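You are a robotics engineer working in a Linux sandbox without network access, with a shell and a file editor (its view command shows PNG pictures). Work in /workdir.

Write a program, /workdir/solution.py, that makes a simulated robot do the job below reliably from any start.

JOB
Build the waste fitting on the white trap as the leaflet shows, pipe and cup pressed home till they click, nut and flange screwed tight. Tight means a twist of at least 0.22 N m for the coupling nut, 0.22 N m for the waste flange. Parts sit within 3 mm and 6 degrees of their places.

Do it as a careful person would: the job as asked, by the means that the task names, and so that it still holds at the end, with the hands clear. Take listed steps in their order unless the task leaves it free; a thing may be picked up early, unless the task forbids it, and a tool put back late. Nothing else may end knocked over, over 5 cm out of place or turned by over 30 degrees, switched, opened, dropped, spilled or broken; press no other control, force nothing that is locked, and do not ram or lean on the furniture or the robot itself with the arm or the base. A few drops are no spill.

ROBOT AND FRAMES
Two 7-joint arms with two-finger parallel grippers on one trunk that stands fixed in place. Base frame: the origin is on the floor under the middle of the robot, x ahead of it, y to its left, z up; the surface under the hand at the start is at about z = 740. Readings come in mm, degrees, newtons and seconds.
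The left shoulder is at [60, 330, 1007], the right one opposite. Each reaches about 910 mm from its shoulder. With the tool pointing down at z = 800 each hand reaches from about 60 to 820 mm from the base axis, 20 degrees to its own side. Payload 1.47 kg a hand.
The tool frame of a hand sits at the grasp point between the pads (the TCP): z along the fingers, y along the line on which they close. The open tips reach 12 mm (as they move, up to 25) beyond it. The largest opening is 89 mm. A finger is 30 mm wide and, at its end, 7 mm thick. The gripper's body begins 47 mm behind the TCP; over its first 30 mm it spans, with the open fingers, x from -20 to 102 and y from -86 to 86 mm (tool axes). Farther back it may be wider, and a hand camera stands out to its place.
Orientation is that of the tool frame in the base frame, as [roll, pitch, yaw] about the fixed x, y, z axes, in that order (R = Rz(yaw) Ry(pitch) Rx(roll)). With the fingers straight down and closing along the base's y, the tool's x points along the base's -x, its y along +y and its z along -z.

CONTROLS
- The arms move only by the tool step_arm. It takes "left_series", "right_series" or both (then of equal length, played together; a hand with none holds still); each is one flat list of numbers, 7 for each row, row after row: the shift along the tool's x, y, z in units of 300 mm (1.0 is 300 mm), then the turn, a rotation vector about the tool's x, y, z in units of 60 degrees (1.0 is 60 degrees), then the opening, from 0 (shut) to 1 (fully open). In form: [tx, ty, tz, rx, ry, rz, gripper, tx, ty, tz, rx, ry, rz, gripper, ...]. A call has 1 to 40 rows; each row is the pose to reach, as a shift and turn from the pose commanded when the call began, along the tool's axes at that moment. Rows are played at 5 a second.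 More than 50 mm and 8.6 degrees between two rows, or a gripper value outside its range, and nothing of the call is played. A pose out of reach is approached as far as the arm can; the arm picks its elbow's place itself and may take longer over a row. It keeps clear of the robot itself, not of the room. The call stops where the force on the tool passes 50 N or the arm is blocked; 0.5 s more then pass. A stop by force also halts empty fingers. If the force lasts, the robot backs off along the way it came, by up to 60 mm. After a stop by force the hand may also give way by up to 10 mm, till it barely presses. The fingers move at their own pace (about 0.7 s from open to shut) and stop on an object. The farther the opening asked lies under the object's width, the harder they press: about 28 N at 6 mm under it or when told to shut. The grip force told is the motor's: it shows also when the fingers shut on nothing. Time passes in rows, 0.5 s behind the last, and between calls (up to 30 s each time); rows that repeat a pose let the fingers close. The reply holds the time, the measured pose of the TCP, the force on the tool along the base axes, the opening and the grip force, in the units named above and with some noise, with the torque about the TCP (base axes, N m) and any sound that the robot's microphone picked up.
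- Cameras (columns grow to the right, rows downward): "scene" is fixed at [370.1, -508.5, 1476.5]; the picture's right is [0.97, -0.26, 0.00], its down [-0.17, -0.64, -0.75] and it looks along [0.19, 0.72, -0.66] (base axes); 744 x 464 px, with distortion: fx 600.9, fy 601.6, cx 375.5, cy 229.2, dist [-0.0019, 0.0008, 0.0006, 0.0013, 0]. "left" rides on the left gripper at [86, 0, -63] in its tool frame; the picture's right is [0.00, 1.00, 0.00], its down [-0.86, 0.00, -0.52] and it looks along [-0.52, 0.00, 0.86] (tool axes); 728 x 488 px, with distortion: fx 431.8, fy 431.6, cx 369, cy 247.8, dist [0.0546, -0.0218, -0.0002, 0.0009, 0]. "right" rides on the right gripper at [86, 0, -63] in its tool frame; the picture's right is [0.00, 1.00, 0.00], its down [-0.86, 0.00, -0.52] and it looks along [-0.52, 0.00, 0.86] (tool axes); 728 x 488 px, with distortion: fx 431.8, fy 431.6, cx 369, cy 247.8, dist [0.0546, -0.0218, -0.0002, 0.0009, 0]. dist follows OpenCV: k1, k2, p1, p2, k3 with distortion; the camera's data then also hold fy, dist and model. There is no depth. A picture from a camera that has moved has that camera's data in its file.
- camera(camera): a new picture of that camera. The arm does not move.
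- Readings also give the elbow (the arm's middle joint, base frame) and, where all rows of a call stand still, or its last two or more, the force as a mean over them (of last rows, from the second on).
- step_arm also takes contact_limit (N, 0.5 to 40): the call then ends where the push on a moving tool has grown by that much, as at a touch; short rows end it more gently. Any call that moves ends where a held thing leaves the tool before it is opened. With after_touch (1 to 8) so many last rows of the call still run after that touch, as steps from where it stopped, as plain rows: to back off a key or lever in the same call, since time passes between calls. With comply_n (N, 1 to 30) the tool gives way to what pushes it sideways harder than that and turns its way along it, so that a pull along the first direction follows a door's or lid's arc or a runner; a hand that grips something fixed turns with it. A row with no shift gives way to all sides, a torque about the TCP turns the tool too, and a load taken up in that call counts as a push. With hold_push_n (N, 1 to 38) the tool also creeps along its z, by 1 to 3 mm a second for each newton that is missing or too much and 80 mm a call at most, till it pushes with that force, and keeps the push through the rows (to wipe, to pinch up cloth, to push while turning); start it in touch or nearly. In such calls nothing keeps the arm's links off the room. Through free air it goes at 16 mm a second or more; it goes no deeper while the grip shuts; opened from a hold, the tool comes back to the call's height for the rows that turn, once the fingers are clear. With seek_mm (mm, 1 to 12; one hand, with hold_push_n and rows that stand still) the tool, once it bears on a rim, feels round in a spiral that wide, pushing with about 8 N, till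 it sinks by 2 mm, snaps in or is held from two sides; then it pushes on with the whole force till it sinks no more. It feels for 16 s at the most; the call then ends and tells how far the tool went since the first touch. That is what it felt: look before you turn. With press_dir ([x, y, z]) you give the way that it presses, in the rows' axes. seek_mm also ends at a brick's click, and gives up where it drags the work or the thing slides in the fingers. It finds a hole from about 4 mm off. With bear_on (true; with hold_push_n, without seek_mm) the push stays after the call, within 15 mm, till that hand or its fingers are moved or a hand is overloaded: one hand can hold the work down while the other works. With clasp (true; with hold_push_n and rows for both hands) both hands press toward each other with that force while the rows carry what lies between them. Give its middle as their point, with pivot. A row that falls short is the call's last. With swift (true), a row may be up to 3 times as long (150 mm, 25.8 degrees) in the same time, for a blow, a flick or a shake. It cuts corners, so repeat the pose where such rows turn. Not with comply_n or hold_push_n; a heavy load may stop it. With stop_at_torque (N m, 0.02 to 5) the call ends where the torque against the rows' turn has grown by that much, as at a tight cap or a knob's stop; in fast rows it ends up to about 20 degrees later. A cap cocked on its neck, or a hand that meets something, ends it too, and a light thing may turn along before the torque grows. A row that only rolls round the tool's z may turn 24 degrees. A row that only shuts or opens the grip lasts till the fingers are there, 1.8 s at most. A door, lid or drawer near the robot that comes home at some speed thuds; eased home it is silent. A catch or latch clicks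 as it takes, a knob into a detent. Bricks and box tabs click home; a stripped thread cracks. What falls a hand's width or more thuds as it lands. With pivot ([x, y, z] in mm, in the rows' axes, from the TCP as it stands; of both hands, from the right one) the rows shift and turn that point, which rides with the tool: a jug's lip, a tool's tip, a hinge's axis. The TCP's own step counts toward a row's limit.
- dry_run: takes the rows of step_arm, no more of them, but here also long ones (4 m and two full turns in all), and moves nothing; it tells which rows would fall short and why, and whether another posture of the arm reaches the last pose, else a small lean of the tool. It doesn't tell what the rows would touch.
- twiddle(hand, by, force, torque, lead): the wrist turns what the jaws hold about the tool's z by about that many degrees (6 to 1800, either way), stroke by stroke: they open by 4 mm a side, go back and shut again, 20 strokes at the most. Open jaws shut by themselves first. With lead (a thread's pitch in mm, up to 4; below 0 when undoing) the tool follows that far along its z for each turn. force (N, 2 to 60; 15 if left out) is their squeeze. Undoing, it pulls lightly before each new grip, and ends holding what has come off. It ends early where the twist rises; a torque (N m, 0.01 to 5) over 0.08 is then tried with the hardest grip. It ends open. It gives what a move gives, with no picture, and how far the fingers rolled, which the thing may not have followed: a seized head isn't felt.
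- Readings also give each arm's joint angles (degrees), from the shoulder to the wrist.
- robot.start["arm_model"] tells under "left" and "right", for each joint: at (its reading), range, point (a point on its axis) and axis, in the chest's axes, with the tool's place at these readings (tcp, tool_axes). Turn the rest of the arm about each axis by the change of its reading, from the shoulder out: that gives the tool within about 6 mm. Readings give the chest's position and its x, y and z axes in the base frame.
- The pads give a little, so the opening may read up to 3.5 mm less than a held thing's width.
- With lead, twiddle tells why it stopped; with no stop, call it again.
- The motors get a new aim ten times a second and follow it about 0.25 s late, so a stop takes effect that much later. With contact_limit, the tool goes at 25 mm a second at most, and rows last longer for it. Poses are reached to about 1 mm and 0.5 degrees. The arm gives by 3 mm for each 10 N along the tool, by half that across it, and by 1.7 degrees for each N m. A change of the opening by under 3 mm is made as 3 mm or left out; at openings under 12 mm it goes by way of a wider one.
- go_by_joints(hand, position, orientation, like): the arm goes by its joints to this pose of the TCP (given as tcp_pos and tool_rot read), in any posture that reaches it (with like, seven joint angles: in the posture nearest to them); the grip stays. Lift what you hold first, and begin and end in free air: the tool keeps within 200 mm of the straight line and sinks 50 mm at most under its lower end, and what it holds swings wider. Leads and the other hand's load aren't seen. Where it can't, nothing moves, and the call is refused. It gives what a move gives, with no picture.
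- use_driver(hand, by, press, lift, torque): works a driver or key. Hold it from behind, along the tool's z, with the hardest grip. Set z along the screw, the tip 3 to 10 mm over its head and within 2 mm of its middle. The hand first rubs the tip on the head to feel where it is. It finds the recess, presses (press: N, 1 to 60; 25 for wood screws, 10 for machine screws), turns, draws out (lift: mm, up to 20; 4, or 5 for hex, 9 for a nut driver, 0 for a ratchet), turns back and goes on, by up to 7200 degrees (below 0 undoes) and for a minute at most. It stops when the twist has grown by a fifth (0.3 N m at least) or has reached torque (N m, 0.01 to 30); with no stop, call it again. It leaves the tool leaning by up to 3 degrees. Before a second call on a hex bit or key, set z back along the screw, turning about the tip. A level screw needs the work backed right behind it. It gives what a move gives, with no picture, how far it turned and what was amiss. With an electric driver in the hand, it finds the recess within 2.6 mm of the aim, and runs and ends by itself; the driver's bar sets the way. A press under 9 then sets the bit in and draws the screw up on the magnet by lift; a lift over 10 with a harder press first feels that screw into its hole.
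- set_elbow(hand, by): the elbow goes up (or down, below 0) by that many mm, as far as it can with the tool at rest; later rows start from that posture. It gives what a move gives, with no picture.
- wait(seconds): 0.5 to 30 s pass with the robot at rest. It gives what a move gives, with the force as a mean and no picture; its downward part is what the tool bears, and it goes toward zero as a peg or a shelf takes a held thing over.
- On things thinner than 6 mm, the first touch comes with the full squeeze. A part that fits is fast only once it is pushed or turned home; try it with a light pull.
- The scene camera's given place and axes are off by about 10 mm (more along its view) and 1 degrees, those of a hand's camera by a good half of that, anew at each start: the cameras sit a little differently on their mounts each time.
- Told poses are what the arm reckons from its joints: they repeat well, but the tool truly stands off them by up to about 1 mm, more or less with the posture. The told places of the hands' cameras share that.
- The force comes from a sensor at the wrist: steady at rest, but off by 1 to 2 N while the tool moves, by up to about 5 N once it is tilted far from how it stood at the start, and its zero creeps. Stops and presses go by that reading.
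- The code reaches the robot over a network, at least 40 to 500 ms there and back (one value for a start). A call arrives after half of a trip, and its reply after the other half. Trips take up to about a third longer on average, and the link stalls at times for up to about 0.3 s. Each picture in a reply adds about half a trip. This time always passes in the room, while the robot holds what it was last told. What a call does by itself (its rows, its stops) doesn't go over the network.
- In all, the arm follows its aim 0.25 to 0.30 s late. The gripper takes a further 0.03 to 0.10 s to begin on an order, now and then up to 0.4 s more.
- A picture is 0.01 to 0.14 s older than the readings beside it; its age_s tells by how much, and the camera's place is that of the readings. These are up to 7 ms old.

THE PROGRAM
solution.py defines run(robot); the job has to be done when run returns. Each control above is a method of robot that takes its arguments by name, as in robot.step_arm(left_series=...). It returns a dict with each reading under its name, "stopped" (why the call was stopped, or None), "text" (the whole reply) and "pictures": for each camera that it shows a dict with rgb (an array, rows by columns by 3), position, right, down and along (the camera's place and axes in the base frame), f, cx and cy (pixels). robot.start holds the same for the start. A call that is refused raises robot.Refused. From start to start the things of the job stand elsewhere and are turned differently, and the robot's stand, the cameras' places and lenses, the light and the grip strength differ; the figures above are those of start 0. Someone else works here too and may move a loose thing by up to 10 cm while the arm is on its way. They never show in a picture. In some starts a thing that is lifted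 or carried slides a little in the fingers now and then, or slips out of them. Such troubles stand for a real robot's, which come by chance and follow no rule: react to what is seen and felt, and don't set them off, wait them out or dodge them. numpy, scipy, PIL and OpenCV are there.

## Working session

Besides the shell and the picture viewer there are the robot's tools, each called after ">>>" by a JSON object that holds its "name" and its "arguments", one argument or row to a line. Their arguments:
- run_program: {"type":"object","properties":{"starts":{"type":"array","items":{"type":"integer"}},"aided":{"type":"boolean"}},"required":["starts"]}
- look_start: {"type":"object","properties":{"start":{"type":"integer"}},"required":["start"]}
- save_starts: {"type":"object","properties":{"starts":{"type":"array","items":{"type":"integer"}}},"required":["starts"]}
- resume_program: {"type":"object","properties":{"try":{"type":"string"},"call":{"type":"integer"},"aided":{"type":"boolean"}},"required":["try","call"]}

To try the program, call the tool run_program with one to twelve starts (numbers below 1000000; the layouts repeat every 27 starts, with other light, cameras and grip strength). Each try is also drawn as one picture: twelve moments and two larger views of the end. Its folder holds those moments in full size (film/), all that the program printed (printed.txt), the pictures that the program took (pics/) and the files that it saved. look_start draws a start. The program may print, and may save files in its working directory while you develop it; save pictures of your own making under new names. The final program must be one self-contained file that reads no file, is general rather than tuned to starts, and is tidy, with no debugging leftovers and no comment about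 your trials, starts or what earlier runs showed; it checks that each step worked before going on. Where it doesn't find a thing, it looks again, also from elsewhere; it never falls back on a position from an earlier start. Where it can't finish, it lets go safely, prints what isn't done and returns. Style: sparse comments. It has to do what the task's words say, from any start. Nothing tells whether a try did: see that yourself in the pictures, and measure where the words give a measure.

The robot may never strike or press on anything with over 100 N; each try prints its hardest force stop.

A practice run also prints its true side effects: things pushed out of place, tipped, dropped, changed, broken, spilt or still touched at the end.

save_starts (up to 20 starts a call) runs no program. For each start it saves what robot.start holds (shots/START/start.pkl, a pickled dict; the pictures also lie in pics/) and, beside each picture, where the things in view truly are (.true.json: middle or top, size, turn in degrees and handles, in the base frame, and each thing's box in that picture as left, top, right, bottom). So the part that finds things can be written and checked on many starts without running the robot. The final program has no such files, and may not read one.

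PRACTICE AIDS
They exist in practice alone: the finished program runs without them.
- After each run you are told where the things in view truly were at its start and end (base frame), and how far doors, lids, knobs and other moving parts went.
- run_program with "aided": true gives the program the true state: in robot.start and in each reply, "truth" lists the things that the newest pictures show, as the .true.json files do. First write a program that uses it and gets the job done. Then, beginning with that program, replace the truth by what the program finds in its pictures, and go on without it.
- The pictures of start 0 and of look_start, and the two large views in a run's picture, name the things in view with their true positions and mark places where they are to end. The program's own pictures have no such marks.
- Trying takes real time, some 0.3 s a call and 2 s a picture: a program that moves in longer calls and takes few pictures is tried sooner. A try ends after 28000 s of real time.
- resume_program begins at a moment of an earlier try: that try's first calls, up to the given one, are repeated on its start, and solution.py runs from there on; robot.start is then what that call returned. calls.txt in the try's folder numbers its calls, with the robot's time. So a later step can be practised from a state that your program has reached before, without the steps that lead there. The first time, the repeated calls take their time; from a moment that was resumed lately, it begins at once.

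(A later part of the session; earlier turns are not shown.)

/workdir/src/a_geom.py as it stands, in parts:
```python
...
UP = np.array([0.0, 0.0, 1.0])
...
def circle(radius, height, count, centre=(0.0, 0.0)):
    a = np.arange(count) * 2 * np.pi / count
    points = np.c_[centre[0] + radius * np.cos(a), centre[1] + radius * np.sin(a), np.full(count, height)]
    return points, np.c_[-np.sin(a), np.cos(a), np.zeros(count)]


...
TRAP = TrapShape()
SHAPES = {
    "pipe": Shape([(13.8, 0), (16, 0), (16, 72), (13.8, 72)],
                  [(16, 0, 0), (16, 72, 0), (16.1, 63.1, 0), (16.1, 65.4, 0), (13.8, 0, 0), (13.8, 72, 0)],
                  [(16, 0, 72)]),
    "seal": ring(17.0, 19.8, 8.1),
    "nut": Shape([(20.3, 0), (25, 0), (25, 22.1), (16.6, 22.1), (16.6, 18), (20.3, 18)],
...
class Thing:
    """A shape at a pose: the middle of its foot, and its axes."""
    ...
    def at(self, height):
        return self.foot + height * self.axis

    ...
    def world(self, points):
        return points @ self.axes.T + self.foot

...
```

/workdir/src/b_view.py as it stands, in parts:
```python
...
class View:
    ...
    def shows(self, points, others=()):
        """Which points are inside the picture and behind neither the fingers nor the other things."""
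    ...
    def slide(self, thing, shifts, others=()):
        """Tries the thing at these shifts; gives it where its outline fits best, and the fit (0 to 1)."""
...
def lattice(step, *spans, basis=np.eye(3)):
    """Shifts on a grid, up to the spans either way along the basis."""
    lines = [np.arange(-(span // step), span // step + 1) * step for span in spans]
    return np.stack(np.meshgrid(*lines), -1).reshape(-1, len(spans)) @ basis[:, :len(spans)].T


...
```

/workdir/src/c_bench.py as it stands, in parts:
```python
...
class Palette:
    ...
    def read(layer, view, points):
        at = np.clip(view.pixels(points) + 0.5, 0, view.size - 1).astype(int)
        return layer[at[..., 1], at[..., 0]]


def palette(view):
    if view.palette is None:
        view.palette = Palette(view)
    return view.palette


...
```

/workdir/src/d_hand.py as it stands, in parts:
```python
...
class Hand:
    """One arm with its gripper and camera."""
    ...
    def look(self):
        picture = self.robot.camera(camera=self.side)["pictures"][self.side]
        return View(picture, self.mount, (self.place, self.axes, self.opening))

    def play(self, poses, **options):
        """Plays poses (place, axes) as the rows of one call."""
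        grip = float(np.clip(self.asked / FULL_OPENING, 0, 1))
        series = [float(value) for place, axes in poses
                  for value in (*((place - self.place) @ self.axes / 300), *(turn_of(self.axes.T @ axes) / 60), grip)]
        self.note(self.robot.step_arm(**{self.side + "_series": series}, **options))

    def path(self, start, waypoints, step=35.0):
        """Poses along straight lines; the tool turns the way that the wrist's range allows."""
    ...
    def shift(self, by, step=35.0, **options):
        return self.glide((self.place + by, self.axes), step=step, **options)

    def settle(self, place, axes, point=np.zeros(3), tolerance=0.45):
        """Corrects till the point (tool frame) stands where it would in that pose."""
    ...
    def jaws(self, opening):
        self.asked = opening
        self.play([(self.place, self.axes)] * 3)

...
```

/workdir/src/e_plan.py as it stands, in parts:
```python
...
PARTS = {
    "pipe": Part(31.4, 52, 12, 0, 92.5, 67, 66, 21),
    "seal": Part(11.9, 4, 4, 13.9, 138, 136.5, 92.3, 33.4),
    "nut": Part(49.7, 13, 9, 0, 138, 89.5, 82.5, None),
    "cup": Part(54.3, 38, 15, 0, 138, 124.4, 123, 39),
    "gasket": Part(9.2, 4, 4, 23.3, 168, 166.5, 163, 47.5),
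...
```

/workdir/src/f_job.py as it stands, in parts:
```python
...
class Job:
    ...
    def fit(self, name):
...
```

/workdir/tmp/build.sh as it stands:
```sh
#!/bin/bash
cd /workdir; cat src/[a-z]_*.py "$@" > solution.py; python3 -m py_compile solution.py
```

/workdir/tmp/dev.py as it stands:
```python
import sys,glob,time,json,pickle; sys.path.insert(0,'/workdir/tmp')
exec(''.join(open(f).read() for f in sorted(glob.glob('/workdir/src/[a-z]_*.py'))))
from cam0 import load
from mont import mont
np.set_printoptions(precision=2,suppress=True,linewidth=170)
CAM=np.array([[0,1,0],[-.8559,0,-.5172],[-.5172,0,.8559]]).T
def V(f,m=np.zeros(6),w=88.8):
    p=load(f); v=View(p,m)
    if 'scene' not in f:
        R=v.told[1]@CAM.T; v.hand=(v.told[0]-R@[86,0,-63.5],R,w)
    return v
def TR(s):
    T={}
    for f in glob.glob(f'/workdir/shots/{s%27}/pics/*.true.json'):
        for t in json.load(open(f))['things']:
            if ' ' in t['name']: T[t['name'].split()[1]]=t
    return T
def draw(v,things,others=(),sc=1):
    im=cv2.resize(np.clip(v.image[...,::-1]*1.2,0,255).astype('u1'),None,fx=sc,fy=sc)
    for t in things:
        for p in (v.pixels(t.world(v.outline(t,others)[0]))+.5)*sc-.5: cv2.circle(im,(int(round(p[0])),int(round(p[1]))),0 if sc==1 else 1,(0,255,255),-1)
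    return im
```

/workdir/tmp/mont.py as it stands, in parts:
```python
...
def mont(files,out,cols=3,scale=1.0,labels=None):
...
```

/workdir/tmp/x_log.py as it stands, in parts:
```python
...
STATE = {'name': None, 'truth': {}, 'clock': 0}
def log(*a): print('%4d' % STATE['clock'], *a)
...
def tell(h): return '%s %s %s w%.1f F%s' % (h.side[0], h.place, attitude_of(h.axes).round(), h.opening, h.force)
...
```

```bash
cd /workdir && ls runs/032_start20/pics | tail -20; sed -n 1,200p runs/032_start8/printed.txt | cut -c1-170 | head -90
```

```text
064_right.json
064_right.png
072_right.json
072_right.png
081_right.json
081_right.png
096_right.json
096_right.png
100_left.json
100_left.png
102_left.json
102_left.png
108_left.json
108_left.png
110_left.json
110_left.png
116_left.json
116_left.png
127_left.json
127_left.png
  47 calib left [ 3.2  3.6  5.5 -0.  -0.1  0.1] [599.9  50.4 739.4]
  62   repose [  5.  16.  31. 117. -18.  25.  13.]
  70 calib right [ 3.  -2.2  6.  -0.1  0.1 -0.2] [599.6  50.3 739.6]
  70 loose pipe(667,343,t90 b-58) seal(678,-42) gasket(401,-63) plug(478,103) nut(571,280) flange(795,-256) cup(367,37)
  70 == pipe
  70 take left [676.3 329.7 768.2] [-58.  -0.   0.] effort 3
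  84   repose [ 34. -33. -39. 131. -21.  77.   5.]
  99   load [-0.6 -0.1 -0. ] turn 0.2 [0.64, 0.63] w 31.3 err [-0.6  0.6 -0. ] tilt 90/90
  99 lay down
 109   let go l [668.  335.1 768. ] [62. -0.  0.] w31.3 F[-0.5  0.2  0.5] [ 43.  238.6  16.8]
 116 loose pipe(660,320,t90 b62) nut(572,279) seal(678,-42) gasket(401,-63) plug(478,103) flange(795,-256) cup(367,37)
 116 take left [667.8 335.  768.2] [62. -0.  0.] effort 3
 131   load [-0.7  0.2 -0. ] turn 0.0 [0.65, 0.65] w 31.3 err [-0.3  0.2 -0.9] tilt 90/90
 131 lay down
 141   let go l [663.9 303.8 767.9] [-78.  -0.   0.] w31.3 F[-0.2  0.3  0.5] [ 53.1 305.2  16. ]
 149 loose pipe(660,320,t90 b-78) nut(572,279) seal(678,-42) gasket(401,-63) plug(478,103) flange(795,-256) cup(367,37)
 149 take left [665.8 296.6 770.1] [102.  45.  -0.] effort 142
 165   load [-0.1  0.7 -0.4] turn 0.7 [0.76, 0.61] w 31.3 err [ 0.4 -0.1 -1.2] tilt 91/90
 175   load [-0.4 -0.5  0.6] turn 0.9 [0.71, 0.61] w 31.3 err [-0.1  1.1  0.2] tilt 1/1
 177   load [-0.2  0.1  0.2] turn 0.2 [0.72, 0.7] w 31.3 err [-0.1  0.3  0.7] tilt 0/0
 187   let go l [596.5  35.6 868.3] [-106.  -45.   -0.] w31.3 F[-0.4  0.   0.8] [ 0.2  0.1 68.4]
 191   repose [ 30.  51.  27.  58. -56. 104. -52.]
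 197   stack [ 0.2 -0.3 65.8] 0.69 err [-0.4  0.1 -1.8] tilt 1/0
 207   push 12  tips [  0.9  -0.5 139.8] w 20.8 [-1.7  1.2 11.5]
 209   push 20  tips [  0.4  -0.2 139.7] w 21.3 [-0.8  0.7 19.4]
 211   push 28  tips [  0.4  -0.3 139.4] w 21.6 [-1.1  0.7 27.6]
 214   >> ['heard: snap']
 214   push 35  tips [  0.2   0.6 138.9] w 19.7 [-0.5  1.5 35.3]
 216   >> ['stopped in row 5 (left hand): the held thing left the tool']
 219   stack [-0.5  0.3 64.6] 0.68 err [-1.   0.6 -2. ] tilt 0/0
 219 == seal
 219 take right [685.3 -54.4 767. ] [30. -0.  0.] effort 8
 240   load [-0.3 -0.1 -0.6] turn 0.5 [0.78, 0.78] w 11.6 err [-1.3 -0.3 -0.8] tilt 1/0
 242   load [0.1 0.1 0.4] turn 0.1 [0.82, 0.82] w 11.6 err [-0.4  0.5  0.1] tilt 0/1
 244   load [-0.1  0.  -0.1] turn 0.2 [0.8, 0.8] w 11.6 err [-1.3  0.6  0.2] tilt 0/1
 254   push 6  tips [  7.  -12.3 138.6] w 11.6 [ 0.  -0.6  6.5]
 255   let go r [606.2  37.6 903.1] [29.  1.  0.] w11.6 F[2.3 1.5 1.5] [ -0.1  -0.3 136.6]
 262   stack [ -0.6   1.1 136.4] 0.87 err [-0.1  0.5 -1. ] tilt 2/3
 273   push 12  tips [  1.1   0.  139.1] w 34.3 [ 0.  -1.1  9.3]
 275   push 12  tips [  1.3   0.2 133.9] w 34.3 [ 0.6 -0.7  9.4]
 277   push 12  tips [  1.1   0.  127.5] w 34.3 [ 0.3 -0.8  9.7]
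 280   push 12  tips [  1.2   0.  121.2] w 34.3 [ 0.7 -1.   9.4]
 282   push 12  tips [  1.1   0.1 116.2] w 34.3 [ 0.4 -0.8  9.7]
 284   push 12  tips [  1.1   0.1 110.5] w 34.3 [ 0.2 -0.9  9.1]
 286   push 12  tips [  0.8   0.  103.9] w 34.3 [ 0.3 -0.9  9.4]
 289   push 12  tips [  0.9  -0.  100.2] w 34.3 [ 0.6 -0.4 10.9]
 291   push 12  tips [  0.7   0.4 100. ] w 34.3 [-0.1 -0.9 11.8]
 296   stack [-0.8  0.  91. ] 0.83 err [-1.1  0.4 -1.3] tilt 1/0
 296 == nut
 296 take left [572.5 279.8 766.2] [ 0. -0.  0.] effort 5
 316   load [ 0.2  0.2 -0.2] turn 0.1 [0.65, 0.65] w 50.0 err [-0.2  0.4  0.1] tilt 0/0
 319   load [-0.3 -0.1  0.1] turn 0.0 [0.67, 0.67] w 50.0 err [-0.6  0.3 -0.6] tilt 0/1
 321   load [-0.2  0.1 -0.2] turn 0.1 [0.65, 0.65] w 50.0 err [-0.5  0.6  0.3] tilt 0/0
 331   let go l [599.6  50.2 856.3] [-30.   0.   0.] w50.0 F[ 0.2 -0.1  0.8] [-0.2 -0.4 90.1]
 336   stack [-0.3 -0.  89.3] 0.73 err [-0.4  0.2 -0.2] tilt 0/0
 420   >> ['fingers rolled: 1071.0', 'strokes: 8', 'stopped: the twist at the wrist rose to the torque asked for']
 425   stack [-0.6 -0.1 81.7] 0.77 err [-0.7  0.2 -0.8] tilt 0/0
 425 == cup
 425 take left [368.   37.9 784.5] [-45.  -0.   0.] effort 0
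 439   load [ 0.3  0.  -0.5] turn 0.1 [0.65, 0.65] w 55.6 err [-0.7  0.6  0.4] tilt 0/0
 442   load [ 0.1  0.1 -0.4] turn 0.1 [0.65, 0.65] w 55.6 err [-0.5 -0.5  0.3] tilt 0/0
 446   load [-0.3  0.   0.2] turn 0.1 [0.66, 0.65] w 55.6 err [-0.  -0.3  0. ] tilt 0/0
 452   let go l [600.3  49.5 908.7] [-34.   0.   0.] w55.6 F[-0.3  0.3  0.5] [ -0.1  -0.6 125.2]
 457   stack [  0.1  -0.5 124.8] 0.8 err [ 0.  -0.1 -0.2] tilt 0/0
 466   push 12  tips [  0.8  -0.3 169.6] w 39.7 [ 0.3 -0.2 11.1]
 468   push 20  tips [  1.2  -0.6 169.2] w 38.1 [ 0.  -0.4 20.1]
 471   >> ['heard: snap']
 471   push 28  tips [  0.7  -0.9 168. ] w 38.9 [ 0.9  0.  27.1]
 473   push 28  tips [  0.8  -0.7 168. ] w 38.9 [ 0.  -0.4 28.4]
 477   stack [  0.1  -0.2 123.9] 0.8 err [-0.1  0.1 -0.2] tilt 0/0
 477 == gasket
 477 take left [418.  -47.5 766.9] [-45.  -0.   0.] effort 6
 492   load [-0.5  0.  -0.1] turn 0.6 [0.67, 0.67] w 9.2 err [-0.3  0.5 -0.5] tilt 1/0
 496   load [ 0.2  0.4 -0.2] turn 0.2 [0.76, 0.76] w 9.2 err [-0.9  0.5 -0.8] tilt 0/1
 501   load [-0.2 -0.4  0.2] turn 0.1 [0.73, 0.73] w 9.2 err [-0.3  0.5 -0.2] tilt 0/1
 506   push 6  tips [ 11.9  20.2 168.8] w 9.2 [-0.7  0.6  6.9]
 507   let go l [611.4  70.8 933.1] [-28.   0.  -0.] w9.2 F[ 0.4 -0.1  2.9] [  0.3   0.  166.6]
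 514   stack [  0.1   0.  166.8] 0.75 err [-0.1  0.3 -0.3] tilt 0/0
 523   push 12  tips [  0.7  -0.8 172.5] w 48.3 [-1.2  0.6 10.6]
 526   push 12  tips [  0.5  -0.7 172.5] w 48.9 [ 0.7  0.2 11.6]
 531   stack [  0.3   0.3 163.6] 0.87 err [ 0.2  0.6 -0.5] tilt 0/0
 531 == flange
 531 take right [ 794.  -256.5  771.5] [ 0. 10.  0.] effort 35
 551   load [ 0.1 -0.2 -0.3] turn 0.2 [0.68, 0.69] w 58.9 err [-1.2  0.3 -0. ] tilt 0/0
 555   load [-0.1  0.4  0.3] turn 0.1 [0.64, 0.64] w 58.9 err [-1.   0.5 -0.7] tilt 1/1
 561   load [ 0.1 -0.4 -0.2] turn 0.2 [0.71, 0.71] w 58.9 err [-0.3  0.3 -0.5] tilt 1/1
 570   push 6  tips [  1.6   1.2 169.8] w 58.9 [ 0.6 -1.6  5.2]
 571   let go r [598.5  48.9 930.2] [41. 10.  0.] w58.9 F[ 2.9 -0.2  2.6] [ -0.3  -0.2 158.1]
 577   stack [ -0.2  -0.3 157.8] 0.87 err [-0.6  0.  -0.5] tilt 0/0
 654   >> ['fingers rolled: 1080.0', 'strokes: 8', 'stopped: the twist at the wrist rose to the torque asked for']
```

```bash
cd /workdir && python3 tmp/mont.py tmp/m.png 2 1 runs/032_start20/pics/110_left.png runs/032_start20/pics/116_left.png runs/032_start20/pics/127_left.png runs/032_start20/pics/108_left.png; cat tmp/mont.py; sed -n 108,135p runs/032_start20/calls.txt
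```

```text
import cv2,numpy as np,sys
def mont(files,out,cols=3,scale=1.0,labels=None):
    ims=[]
    for i,f in enumerate(files):
        im=cv2.imread(f) if isinstance(f,str) else f
        im=cv2.resize(im,None,fx=scale,fy=scale,interpolation=cv2.INTER_AREA if scale<1 else cv2.INTER_CUBIC)
        if labels: cv2.putText(im,str(labels[i]),(5,18),0,0.6,(0,255,255),2)
        ims.append(im)
    h=max(i.shape[0] for i in ims); w=max(i.shape[1] for i in ims)
    rows=(len(ims)+cols-1)//cols
    M=np.zeros((rows*h,cols*w,3),np.uint8)
    for k,im in enumerate(ims):
        r,c=divmod(k,cols); M[r*h:r*h+im.shape[0],c*w:c*w+im.shape[1]]=im
    cv2.imwrite(out,M)
if __name__=='__main__':
    import os
    cols=int(sys.argv[2]); sc=float(sys.argv[3]); fs=sys.argv[4:]
    mont(fs,sys.argv[1],cols,sc,[ '/'.join(f.split('/')[-3:]).replace('/pics','')[-28:] for f in fs])
108 195.8 s step_arm
109 196.9 s step_arm
110 197.9 s step_arm
111 200.5 s step_arm
112 202.8 s step_arm
113 205.2 s step_arm
114 207.5 s step_arm
115 209.9 s step_arm
116 212.2 s step_arm
117 215.1 s step_arm
118 217.4 s step_arm
119 219.7 s step_arm
120 222.0 s step_arm
121 224.3 s step_arm
122 226.2 s step_arm
123 228.1 s step_arm
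```

View /workdir/tmp/m.png

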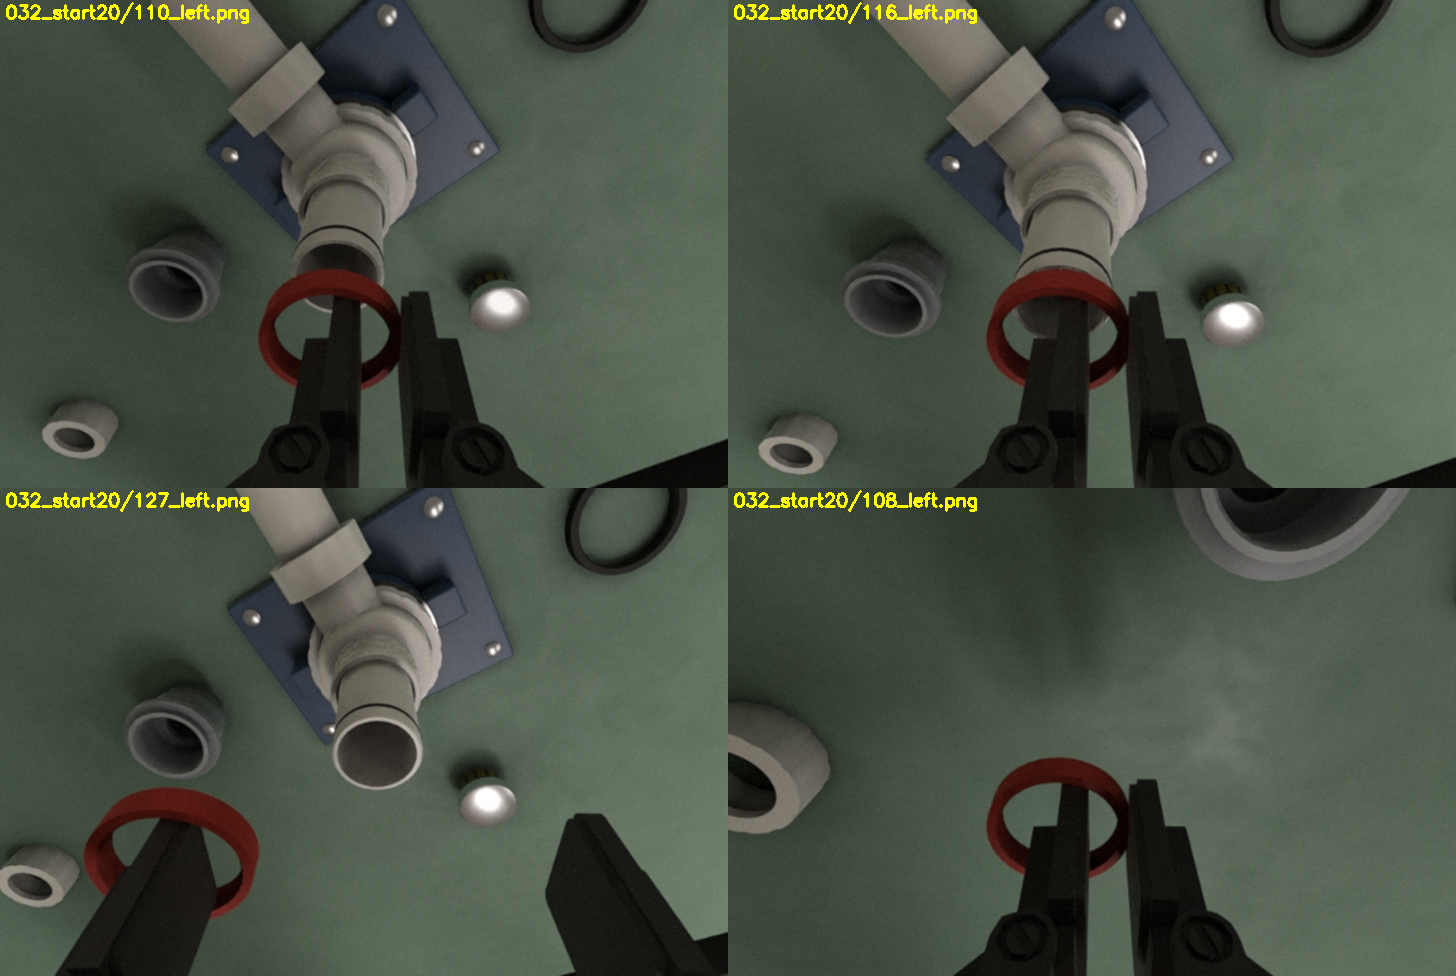

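```bash
cd /workdir && sed -n 80,108p runs/032_start20/calls.txt
```

```text
80 159.7 s step_arm
81 160.0 s camera
82 161.1 s step_arm
83 162.9 s step_arm
84 164.4 s step_arm
85 165.9 s step_arm
86 166.1 s camera
87 169.5 s step_arm
88 169.7 s camera
89 170.8 s step_arm
90 171.7 s step_arm
91 172.7 s step_arm
92 173.6 s step_arm
93 173.8 s camera
94 174.9 s step_arm
95 175.8 s step_arm
96 177.7 s step_arm
97 180.0 s step_arm
98 181.4 s step_arm
99 182.9 s step_arm
100 184.4 s step_arm
101 186.2 s step_arm
102 189.1 s step_arm
103 189.3 s camera
104 191.3 s step_arm
105 192.3 s step_arm
106 193.2 s step_arm
107 194.2 s step_arm
108 195.8 s step_arm
```

```bash
cd /workdir && cat > tmp/x4.py <<'EOF'

def run(robot):
    h = Hand(robot, 'left'); h.asked = 0
    STATE['name'] = 'seal'
    def tr():
        h.look(); t = STATE['truth'].get('seal'); return t and (t['centre'], t['tilt'])
    log(tell(h), tr())
    for w in (15, 18, 21, 24, 27):
        h.jaws(w); log(w, tell(h), tr())
    h.shift(4 * UP, step=2); log(tell(h), tr())
    h.shift(15 * UP, step=4); log(tell(h), tr())
EOF
tmp/build.sh tmp/x_log.py tmp/x4.py
```

```text
(no output)
```

>>> {"name": "resume_program", "arguments": {
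  "try": "032_start20",
  "call": 97,
  "aided": true
}}

```text
start 20: the program ran to its end; ended at 193 s after 15 calls; force stops 0; side effects: none; picture: runs/033_start20/film.png
truly, at the start (base frame, mm): pipe seal middle [589.0, 211.0, 744.0], turned -100.0 degrees; waste gasket middle [640.0, -144.0, 744.0], turned 56.0 degrees; basin plug middle [508.0, -13.0, 755.0], turned -4.0 degrees; tail pipe middle [470.0, 90.0, 756.0], turned 143.0 degrees; coupling nut middle [604.0, 343.0, 751.0], turned 110.0 degrees; waste cup middle [660.0, 135.0, 762.0], turned -164.0 degrees; waste flange middle [697.0, -243.0, 754.0], turned 139.0 degrees
truly, at the end (base frame, mm): pipe seal middle [651.0, 0.0, 881.0], turned -122.0 degrees; waste gasket middle [640.0, -144.0, 744.0], turned 56.0 degrees; basin plug middle [508.0, -13.0, 755.0], turned -4.0 degrees; tail pipe middle [650.0, 0.0, 842.0], turned 133.0 degrees; coupling nut middle [604.0, 343.0, 751.0], turned 110.0 degrees; waste cup middle [660.0, 135.0, 762.0], turned -164.0 degrees; waste flange middle [697.0, -243.0, 754.0], turned 139.0 degrees; leaflet middle [936.0, -19.0, 873.0], turned -94.0 degrees
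 180 l [641.8 -12.1 903.7] [-38.   1.   0.] w11.6 F[-0.9  0.4  6.1] ([650.0, -1.0, 880.0], 1)
 182 15 l [641.5 -12.5 903.8] [-38.   1.   0.] w14.5 F[-1.1 -1.1  0.4] ([651.0, 0.0, 880.0], 1)
 184 18 l [641.  -12.9 903.4] [-38.   1.   0.] w18.0 F[-1.5 -1.8 -0.2] ([651.0, 0.0, 880.0], 1)
 185 21 l [641.8 -11.7 903.9] [-38.   1.   0.] w21.2 F[ 0.  -0.1  0. ] ([651.0, 0.0, 881.0], 0)
 187 24 l [641.7 -11.9 903.7] [-38.   1.   0.] w24.0 F[ 0.1 -0.2  0.1] ([651.0, 0.0, 881.0], 0)
 189 27 l [641.7 -11.9 903.7] [-38.   1.   0.] w27.2 F[ 0.  -0.1  0. ] ([651.0, 0.0, 881.0], 0)
 190 l [640.6 -11.5 903.2] [-39.   0.   0.] w27.2 F[ 1.1 -0.6  0.7] ([651.0, 0.0, 881.0], 0)
 192 l [640.4 -11.9 917.5] [-39.   0.   0.] w27.2 F[-0.1 -0.1 -0.2] ([651.0, 0.0, 881.0], 0)
```

```bash
cd /workdir && cat > tmp/x4.py <<'EOF'

def run(robot):
    h = Hand(robot, 'left'); h.asked = 0
    STATE['name'] = 'seal'
    def tr():
        h.look(); t = STATE['truth'].get('seal'); return t and (t['centre'], t['tilt'])
    p0, a0 = h.place.copy(), h.axes.copy()
    def raw(f, rows): h.play([(h.place, h.axes)] * rows, hold_push_n=f, press_dir=(-UP @ h.axes).tolist(), comply_n=1)
    variants = [(6, False, (17, 26)), (6, True, (15, 18, 21, 26)), (13, False, (17, 26)), (13, False, (15, 18, 21, 26)), (6, True, (17, 26))]
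    for f, unload, steps in variants * 2:
        raw(f, 8)
        if unload: raw(1.5, 3)
        z = h.place[2]; fs = []
        for w in steps:
            h.jaws(w); fs.append(h.force.copy())
        t1 = tr()
        h.shift(12 * UP, step=4); t2 = tr()
        log(f, unload, steps, z, np.array(fs)[:2].ravel(), t1, t2)
        if t2[0][2] < 886:
            h.settle(p0 + 3 * UP, a0); h.shift(-2.5 * UP, step=1)
            h.jaws(0); h.shift(10 * UP, step=4)
        else:
            h.jaws(0)
        h.settle(p0 + 6 * UP, a0); w = h.opening; t3 = tr()
        log('   regrip', w, t3)
        if t3[0][2] < 884 or w < 9: return
        h.shift(-12 * UP, step=1.5, contact_limit=3)
EOF
tmp/build.sh tmp/x_log.py tmp/x4.py
```

```text
(no output)
```

>>> {"name": "resume_program", "arguments": {
  "try": "032_start20",
  "call": 97,
  "aided": true
}}

```text
start 20: the program ran to its end; ended at 305 s after 107 calls; force stops 0; side effects: wa seal on the floor; picture: runs/034_start20/film.png
truly, at the start (base frame, mm): pipe seal middle [589.0, 211.0, 744.0], turned -100.0 degrees; waste gasket middle [640.0, -144.0, 744.0], turned 56.0 degrees; basin plug middle [508.0, -13.0, 755.0], turned -4.0 degrees; tail pipe middle [470.0, 90.0, 756.0], turned 143.0 degrees; coupling nut middle [604.0, 343.0, 751.0], turned 110.0 degrees; waste cup middle [660.0, 135.0, 762.0], turned -164.0 degrees; waste flange middle [697.0, -243.0, 754.0], turned 139.0 degrees
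truly, at the end (base frame, mm): waste gasket middle [640.0, -144.0, 744.0], turned 56.0 degrees; basin plug middle [508.0, -13.0, 755.0], turned -4.0 degrees; tail pipe middle [650.0, 0.0, 842.0], turned 133.0 degrees; coupling nut middle [604.0, 343.0, 751.0], turned 110.0 degrees; waste cup middle [660.0, 135.0, 762.0], turned -164.0 degrees; waste flange middle [697.0, -243.0, 754.0], turned 139.0 degrees; leaflet middle [936.0, -19.0, 873.0], turned -94.0 degrees
 187 6 False (17, 26) 903.7 [-1.2 -1.8  0.1  0.  -0.1  0. ] ([651.0, 0.0, 880.0], 0) ([651.0, 0.0, 880.0], 0)
 200    regrip 11.6 ([650.0, -1.0, 885.0], 0)
 214 6 True (15, 18, 21, 26) 904.8 [ 0.  -1.2  2.4  0.7 -1.9  2. ] ([651.0, 0.0, 880.0], 0) ([651.0, 0.0, 880.0], 0)
 223    regrip 12.1 ([651.0, -2.0, 887.0], 1)
 233 13 False (17, 26) 902.8 [-1.2 -0.8  0.6 -0.2  0.4  0.2] ([651.0, 0.0, 881.0], 3) ([651.0, 0.0, 881.0], 3)
 245    regrip 12.1 ([651.0, -2.0, 886.0], 3)
 257 13 False (15, 18, 21, 26) 903.0 [0.4 0.1 0.6 0.2 0.  0.3] ([651.0, -2.0, 880.0], 5) ([650.0, -1.0, 880.0], 5)
 265    regrip 12.1 ([650.0, -1.0, 885.0], 5)
 276 6 True (17, 26) 904.4 [-0.3 -0.7  1.8 -0.3 -0.6  2.2] ([651.0, -1.0, 880.0], 5) ([650.0, -1.0, 880.0], 6)
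 284    regrip 12.1 ([650.0, -1.0, 886.0], 6)
 294 6 False (17, 26) 903.9 [0.1 0.1 0.2 0.1 0.  0.1] ([651.0, -1.0, 879.0], 6) ([651.0, -1.0, 879.0], 6)
 301   >> ['heard: thud', 'stopped in row 3 (left hand): the held thing left the tool']
 303   >> ['heard: thud, thud']
 305    regrip 0.0 ([1063.0, -806.0, 20.0], 90)
```

```bash
cd /workdir && python3 - <<'EOF'
import glob,json,re
fs=sorted(glob.glob('runs/032_start8/pics/*.png'))
calls=[l.split() for l in open('runs/032_start8/calls.txt') if 'camera' in l]
fs=[f for f in fs if not f.split('/')[-1].startswith('000')]
print(len(fs),len(calls))
want=[197,219,262,296,336,425,457,477,514,531,577,659,693]
sel=[f for f,c in zip(fs,calls) if int(float(c[1])) in want]
print(sel)
import sys; sys.path.insert(0,'tmp')
from mont import mont
import cv2
mont([cv2.imread(f)[100:400,200:540] for f in sel],'tmp/m.png',5,1.0,[f[-13:] for f in sel])
EOF
```

```text
71 71
['runs/032_start8/pics/123_left.png', 'runs/032_start8/pics/139_left.png', 'runs/032_start8/pics/171_right.png', 'runs/032_start8/pics/194_right.png', 'runs/032_start8/pics/220_left.png', 'runs/032_start8/pics/234_left.png', 'runs/032_start8/pics/260_left.png', 'runs/032_start8/pics/274_left.png', 'runs/032_start8/pics/303_left.png', 'runs/032_start8/pics/316_left.png', 'runs/032_start8/pics/350_right.png', 'runs/032_start8/pics/357_right.png', 'runs/032_start8/pics/385_right.png']
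```

View /workdir/tmp/m.png

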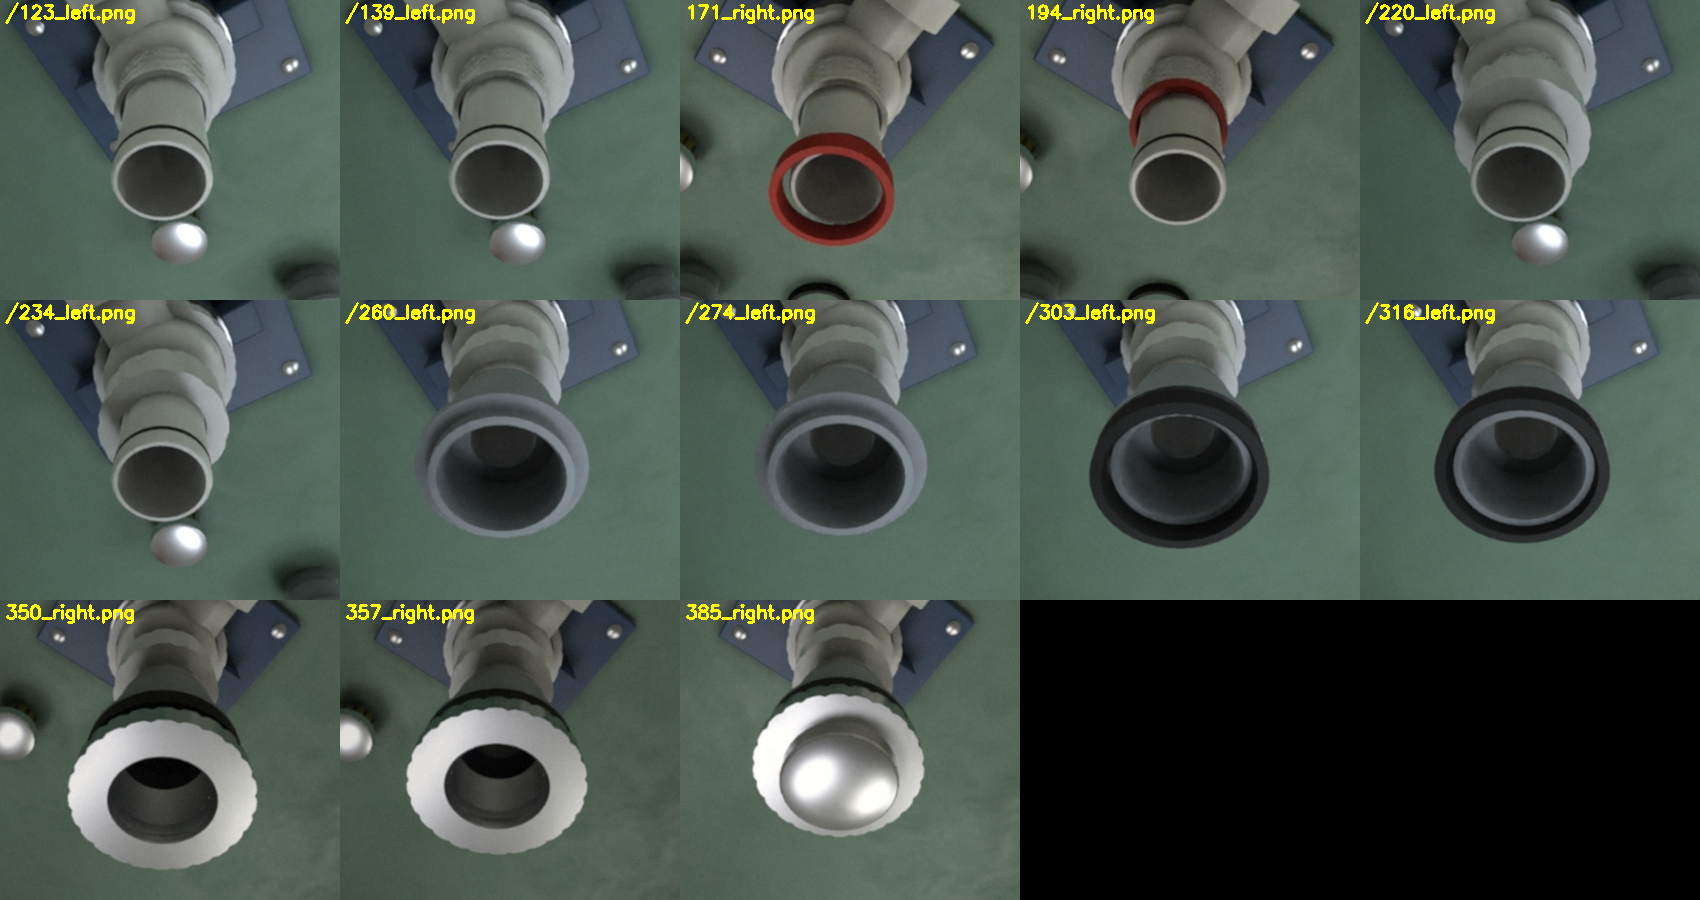

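```bash
cd /workdir && cat > tmp/t8.py <<'EOF'
exec(open('/workdir/tmp/dev.py').read())
M={'left':np.array([3.2,3.6,5.5,0,-.1,.1]),'right':np.array([3,-2.2,6,-.1,.1,-.2])}
T={'left':[599.9,50.4,739.4],'right':[599.6,50.3,739.6]}
pics=dict(pipe=['123_left','139_left'],seal=['171_right','194_right'],nut=['220_left','234_left'],cup=['260_left','274_left'],gasket=['303_left','316_left'],flange=['350_right','357_right'],plug=['385_right'])
names=list(PARTS)
for k,name in enumerate(names):
  for f in pics[name]+(pics[names[k-1]][-1:] if k else []):
    side=f.split('_')[1]; v=V(f'/workdir/runs/032_start8/pics/{f}.png',M[side])
    trap=Thing(TRAP,T[side]); part=PARTS[name]
    others=[trap]+[Thing(SHAPES[n],trap.at(PARTS[n].home)) for n in names[:k]]
    middle, span = (part.rests + part.home) / 2, (part.rests - part.home) / 2 + 3
    thing = Thing(SHAPES[name], trap.at(middle))
    thing,r = v.slide(thing, lattice(0.7, 1.5, 1.5, span), others)
    thing, support = v.fit(thing, [0.7, 0.7, 2, 3, 3, 0.01], others=others)
    rr=dict(pipe=15,seal=18.4,nut=21,cup=21.6,gasket=26.1,flange=24,plug=6)[name]
    pts=thing.world(circle(rr,SHAPES[name].height,40)[0]); pts=pts[v.shows(pts,others)]
    P=palette(v)
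    print(name,f,'present' if f in pics[name] else 'ABSENT ','%.2f %.2f'%(r,support),thing.foot-trap.foot,'n',len(pts),'red %.2f things %.2f'%(P.read(P.red,v,pts).mean(),P.read(P.things,v,pts).mean()),'light',np.percentile(P.read(P.light,v,pts),[20,50,80]))
EOF
python3 tmp/t8.py
```

```text
pipe 123_left present 0.86 0.69 [ 0.25 -0.33 65.69] n 40 red 0.00 things 1.00 light [1.44 1.48 1.56]
pipe 139_left present 0.87 0.67 [-0.57  0.23 64.41] n 40 red 0.00 things 1.00 light [1.43 1.47 1.56]
seal 171_right present 0.89 0.86 [ -0.7    1.03 136.46] n 40 red 1.00 things 1.00 light [0.52 0.53 0.56]
seal 194_right present 0.83 0.84 [-0.67  0.02 91.39] n 25 red 0.92 things 1.00 light [0.22 0.36 0.45]
seal 139_left ABSENT  0.59 0.51 [ 0.58 -1.2  94.09] n 25 red 0.00 things 0.84 light [0.77 0.95 1.22]
nut 220_left present 0.67 0.72 [-0.28 -0.01 88.84] n 26 red 0.00 things 1.00 light [1.05 1.36 1.6 ]
nut 234_left present 0.71 0.77 [-0.53 -0.12 81.37] n 26 red 0.00 things 1.00 light [1.04 1.32 1.6 ]
nut 194_right ABSENT  0.28 0.32 [-0.34 -1.39 79.22] n 26 red 0.50 things 0.77 light [0.27 0.56 0.8 ]
cup 260_left present 0.74 0.80 [  0.22  -0.48 124.74] n 40 red 0.00 things 1.00 light [1.12 1.18 1.27]
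cup 274_left present 0.76 0.80 [  0.11  -0.27 123.78] n 40 red 0.00 things 1.00 light [1.13 1.19 1.27]
cup 234_left ABSENT  0.05 0.10 [  1.61  -0.19 124.94] n 40 red 0.00 things 0.15 light [1.   1.01 1.02]
gasket 303_left present 0.84 0.75 [  0.1   -0.01 166.64] n 40 red 0.00 things 1.00 light [0.4  0.43 0.44]
gasket 316_left present 0.87 0.86 [  0.38   0.26 163.51] n 40 red 0.00 things 1.00 light [0.4  0.43 0.44]
gasket 274_left ABSENT  0.40 0.30 [ -0.76   1.15 159.21] n 40 red 0.00 things 0.53 light [0.73 0.99 1.01]
flange 350_right present 0.91 0.87 [ -0.24  -0.31 157.96] n 40 red 0.00 things 1.00 light [1.58 1.97 2.49]
flange 357_right present 0.90 0.88 [ -0.23  -0.3  151.76] n 40 red 0.00 things 1.00 light [1.61 1.89 2.58]
flange 316_left ABSENT  0.32 0.27 [  0.54  -0.93 148.7 ] n 40 red 0.00 things 0.85 light [0.41 0.47 0.85]
plug 385_right present 0.79 0.83 [  0.43  -0.75 160.02] n 40 red 0.00 things 1.00 light [1.51 1.83 2.23]
plug 357_right ABSENT  0.36 0.30 [ -0.82  -0.61 161.41] n 40 red 0.00 things 1.00 light [0.56 0.72 1.3 ]
```

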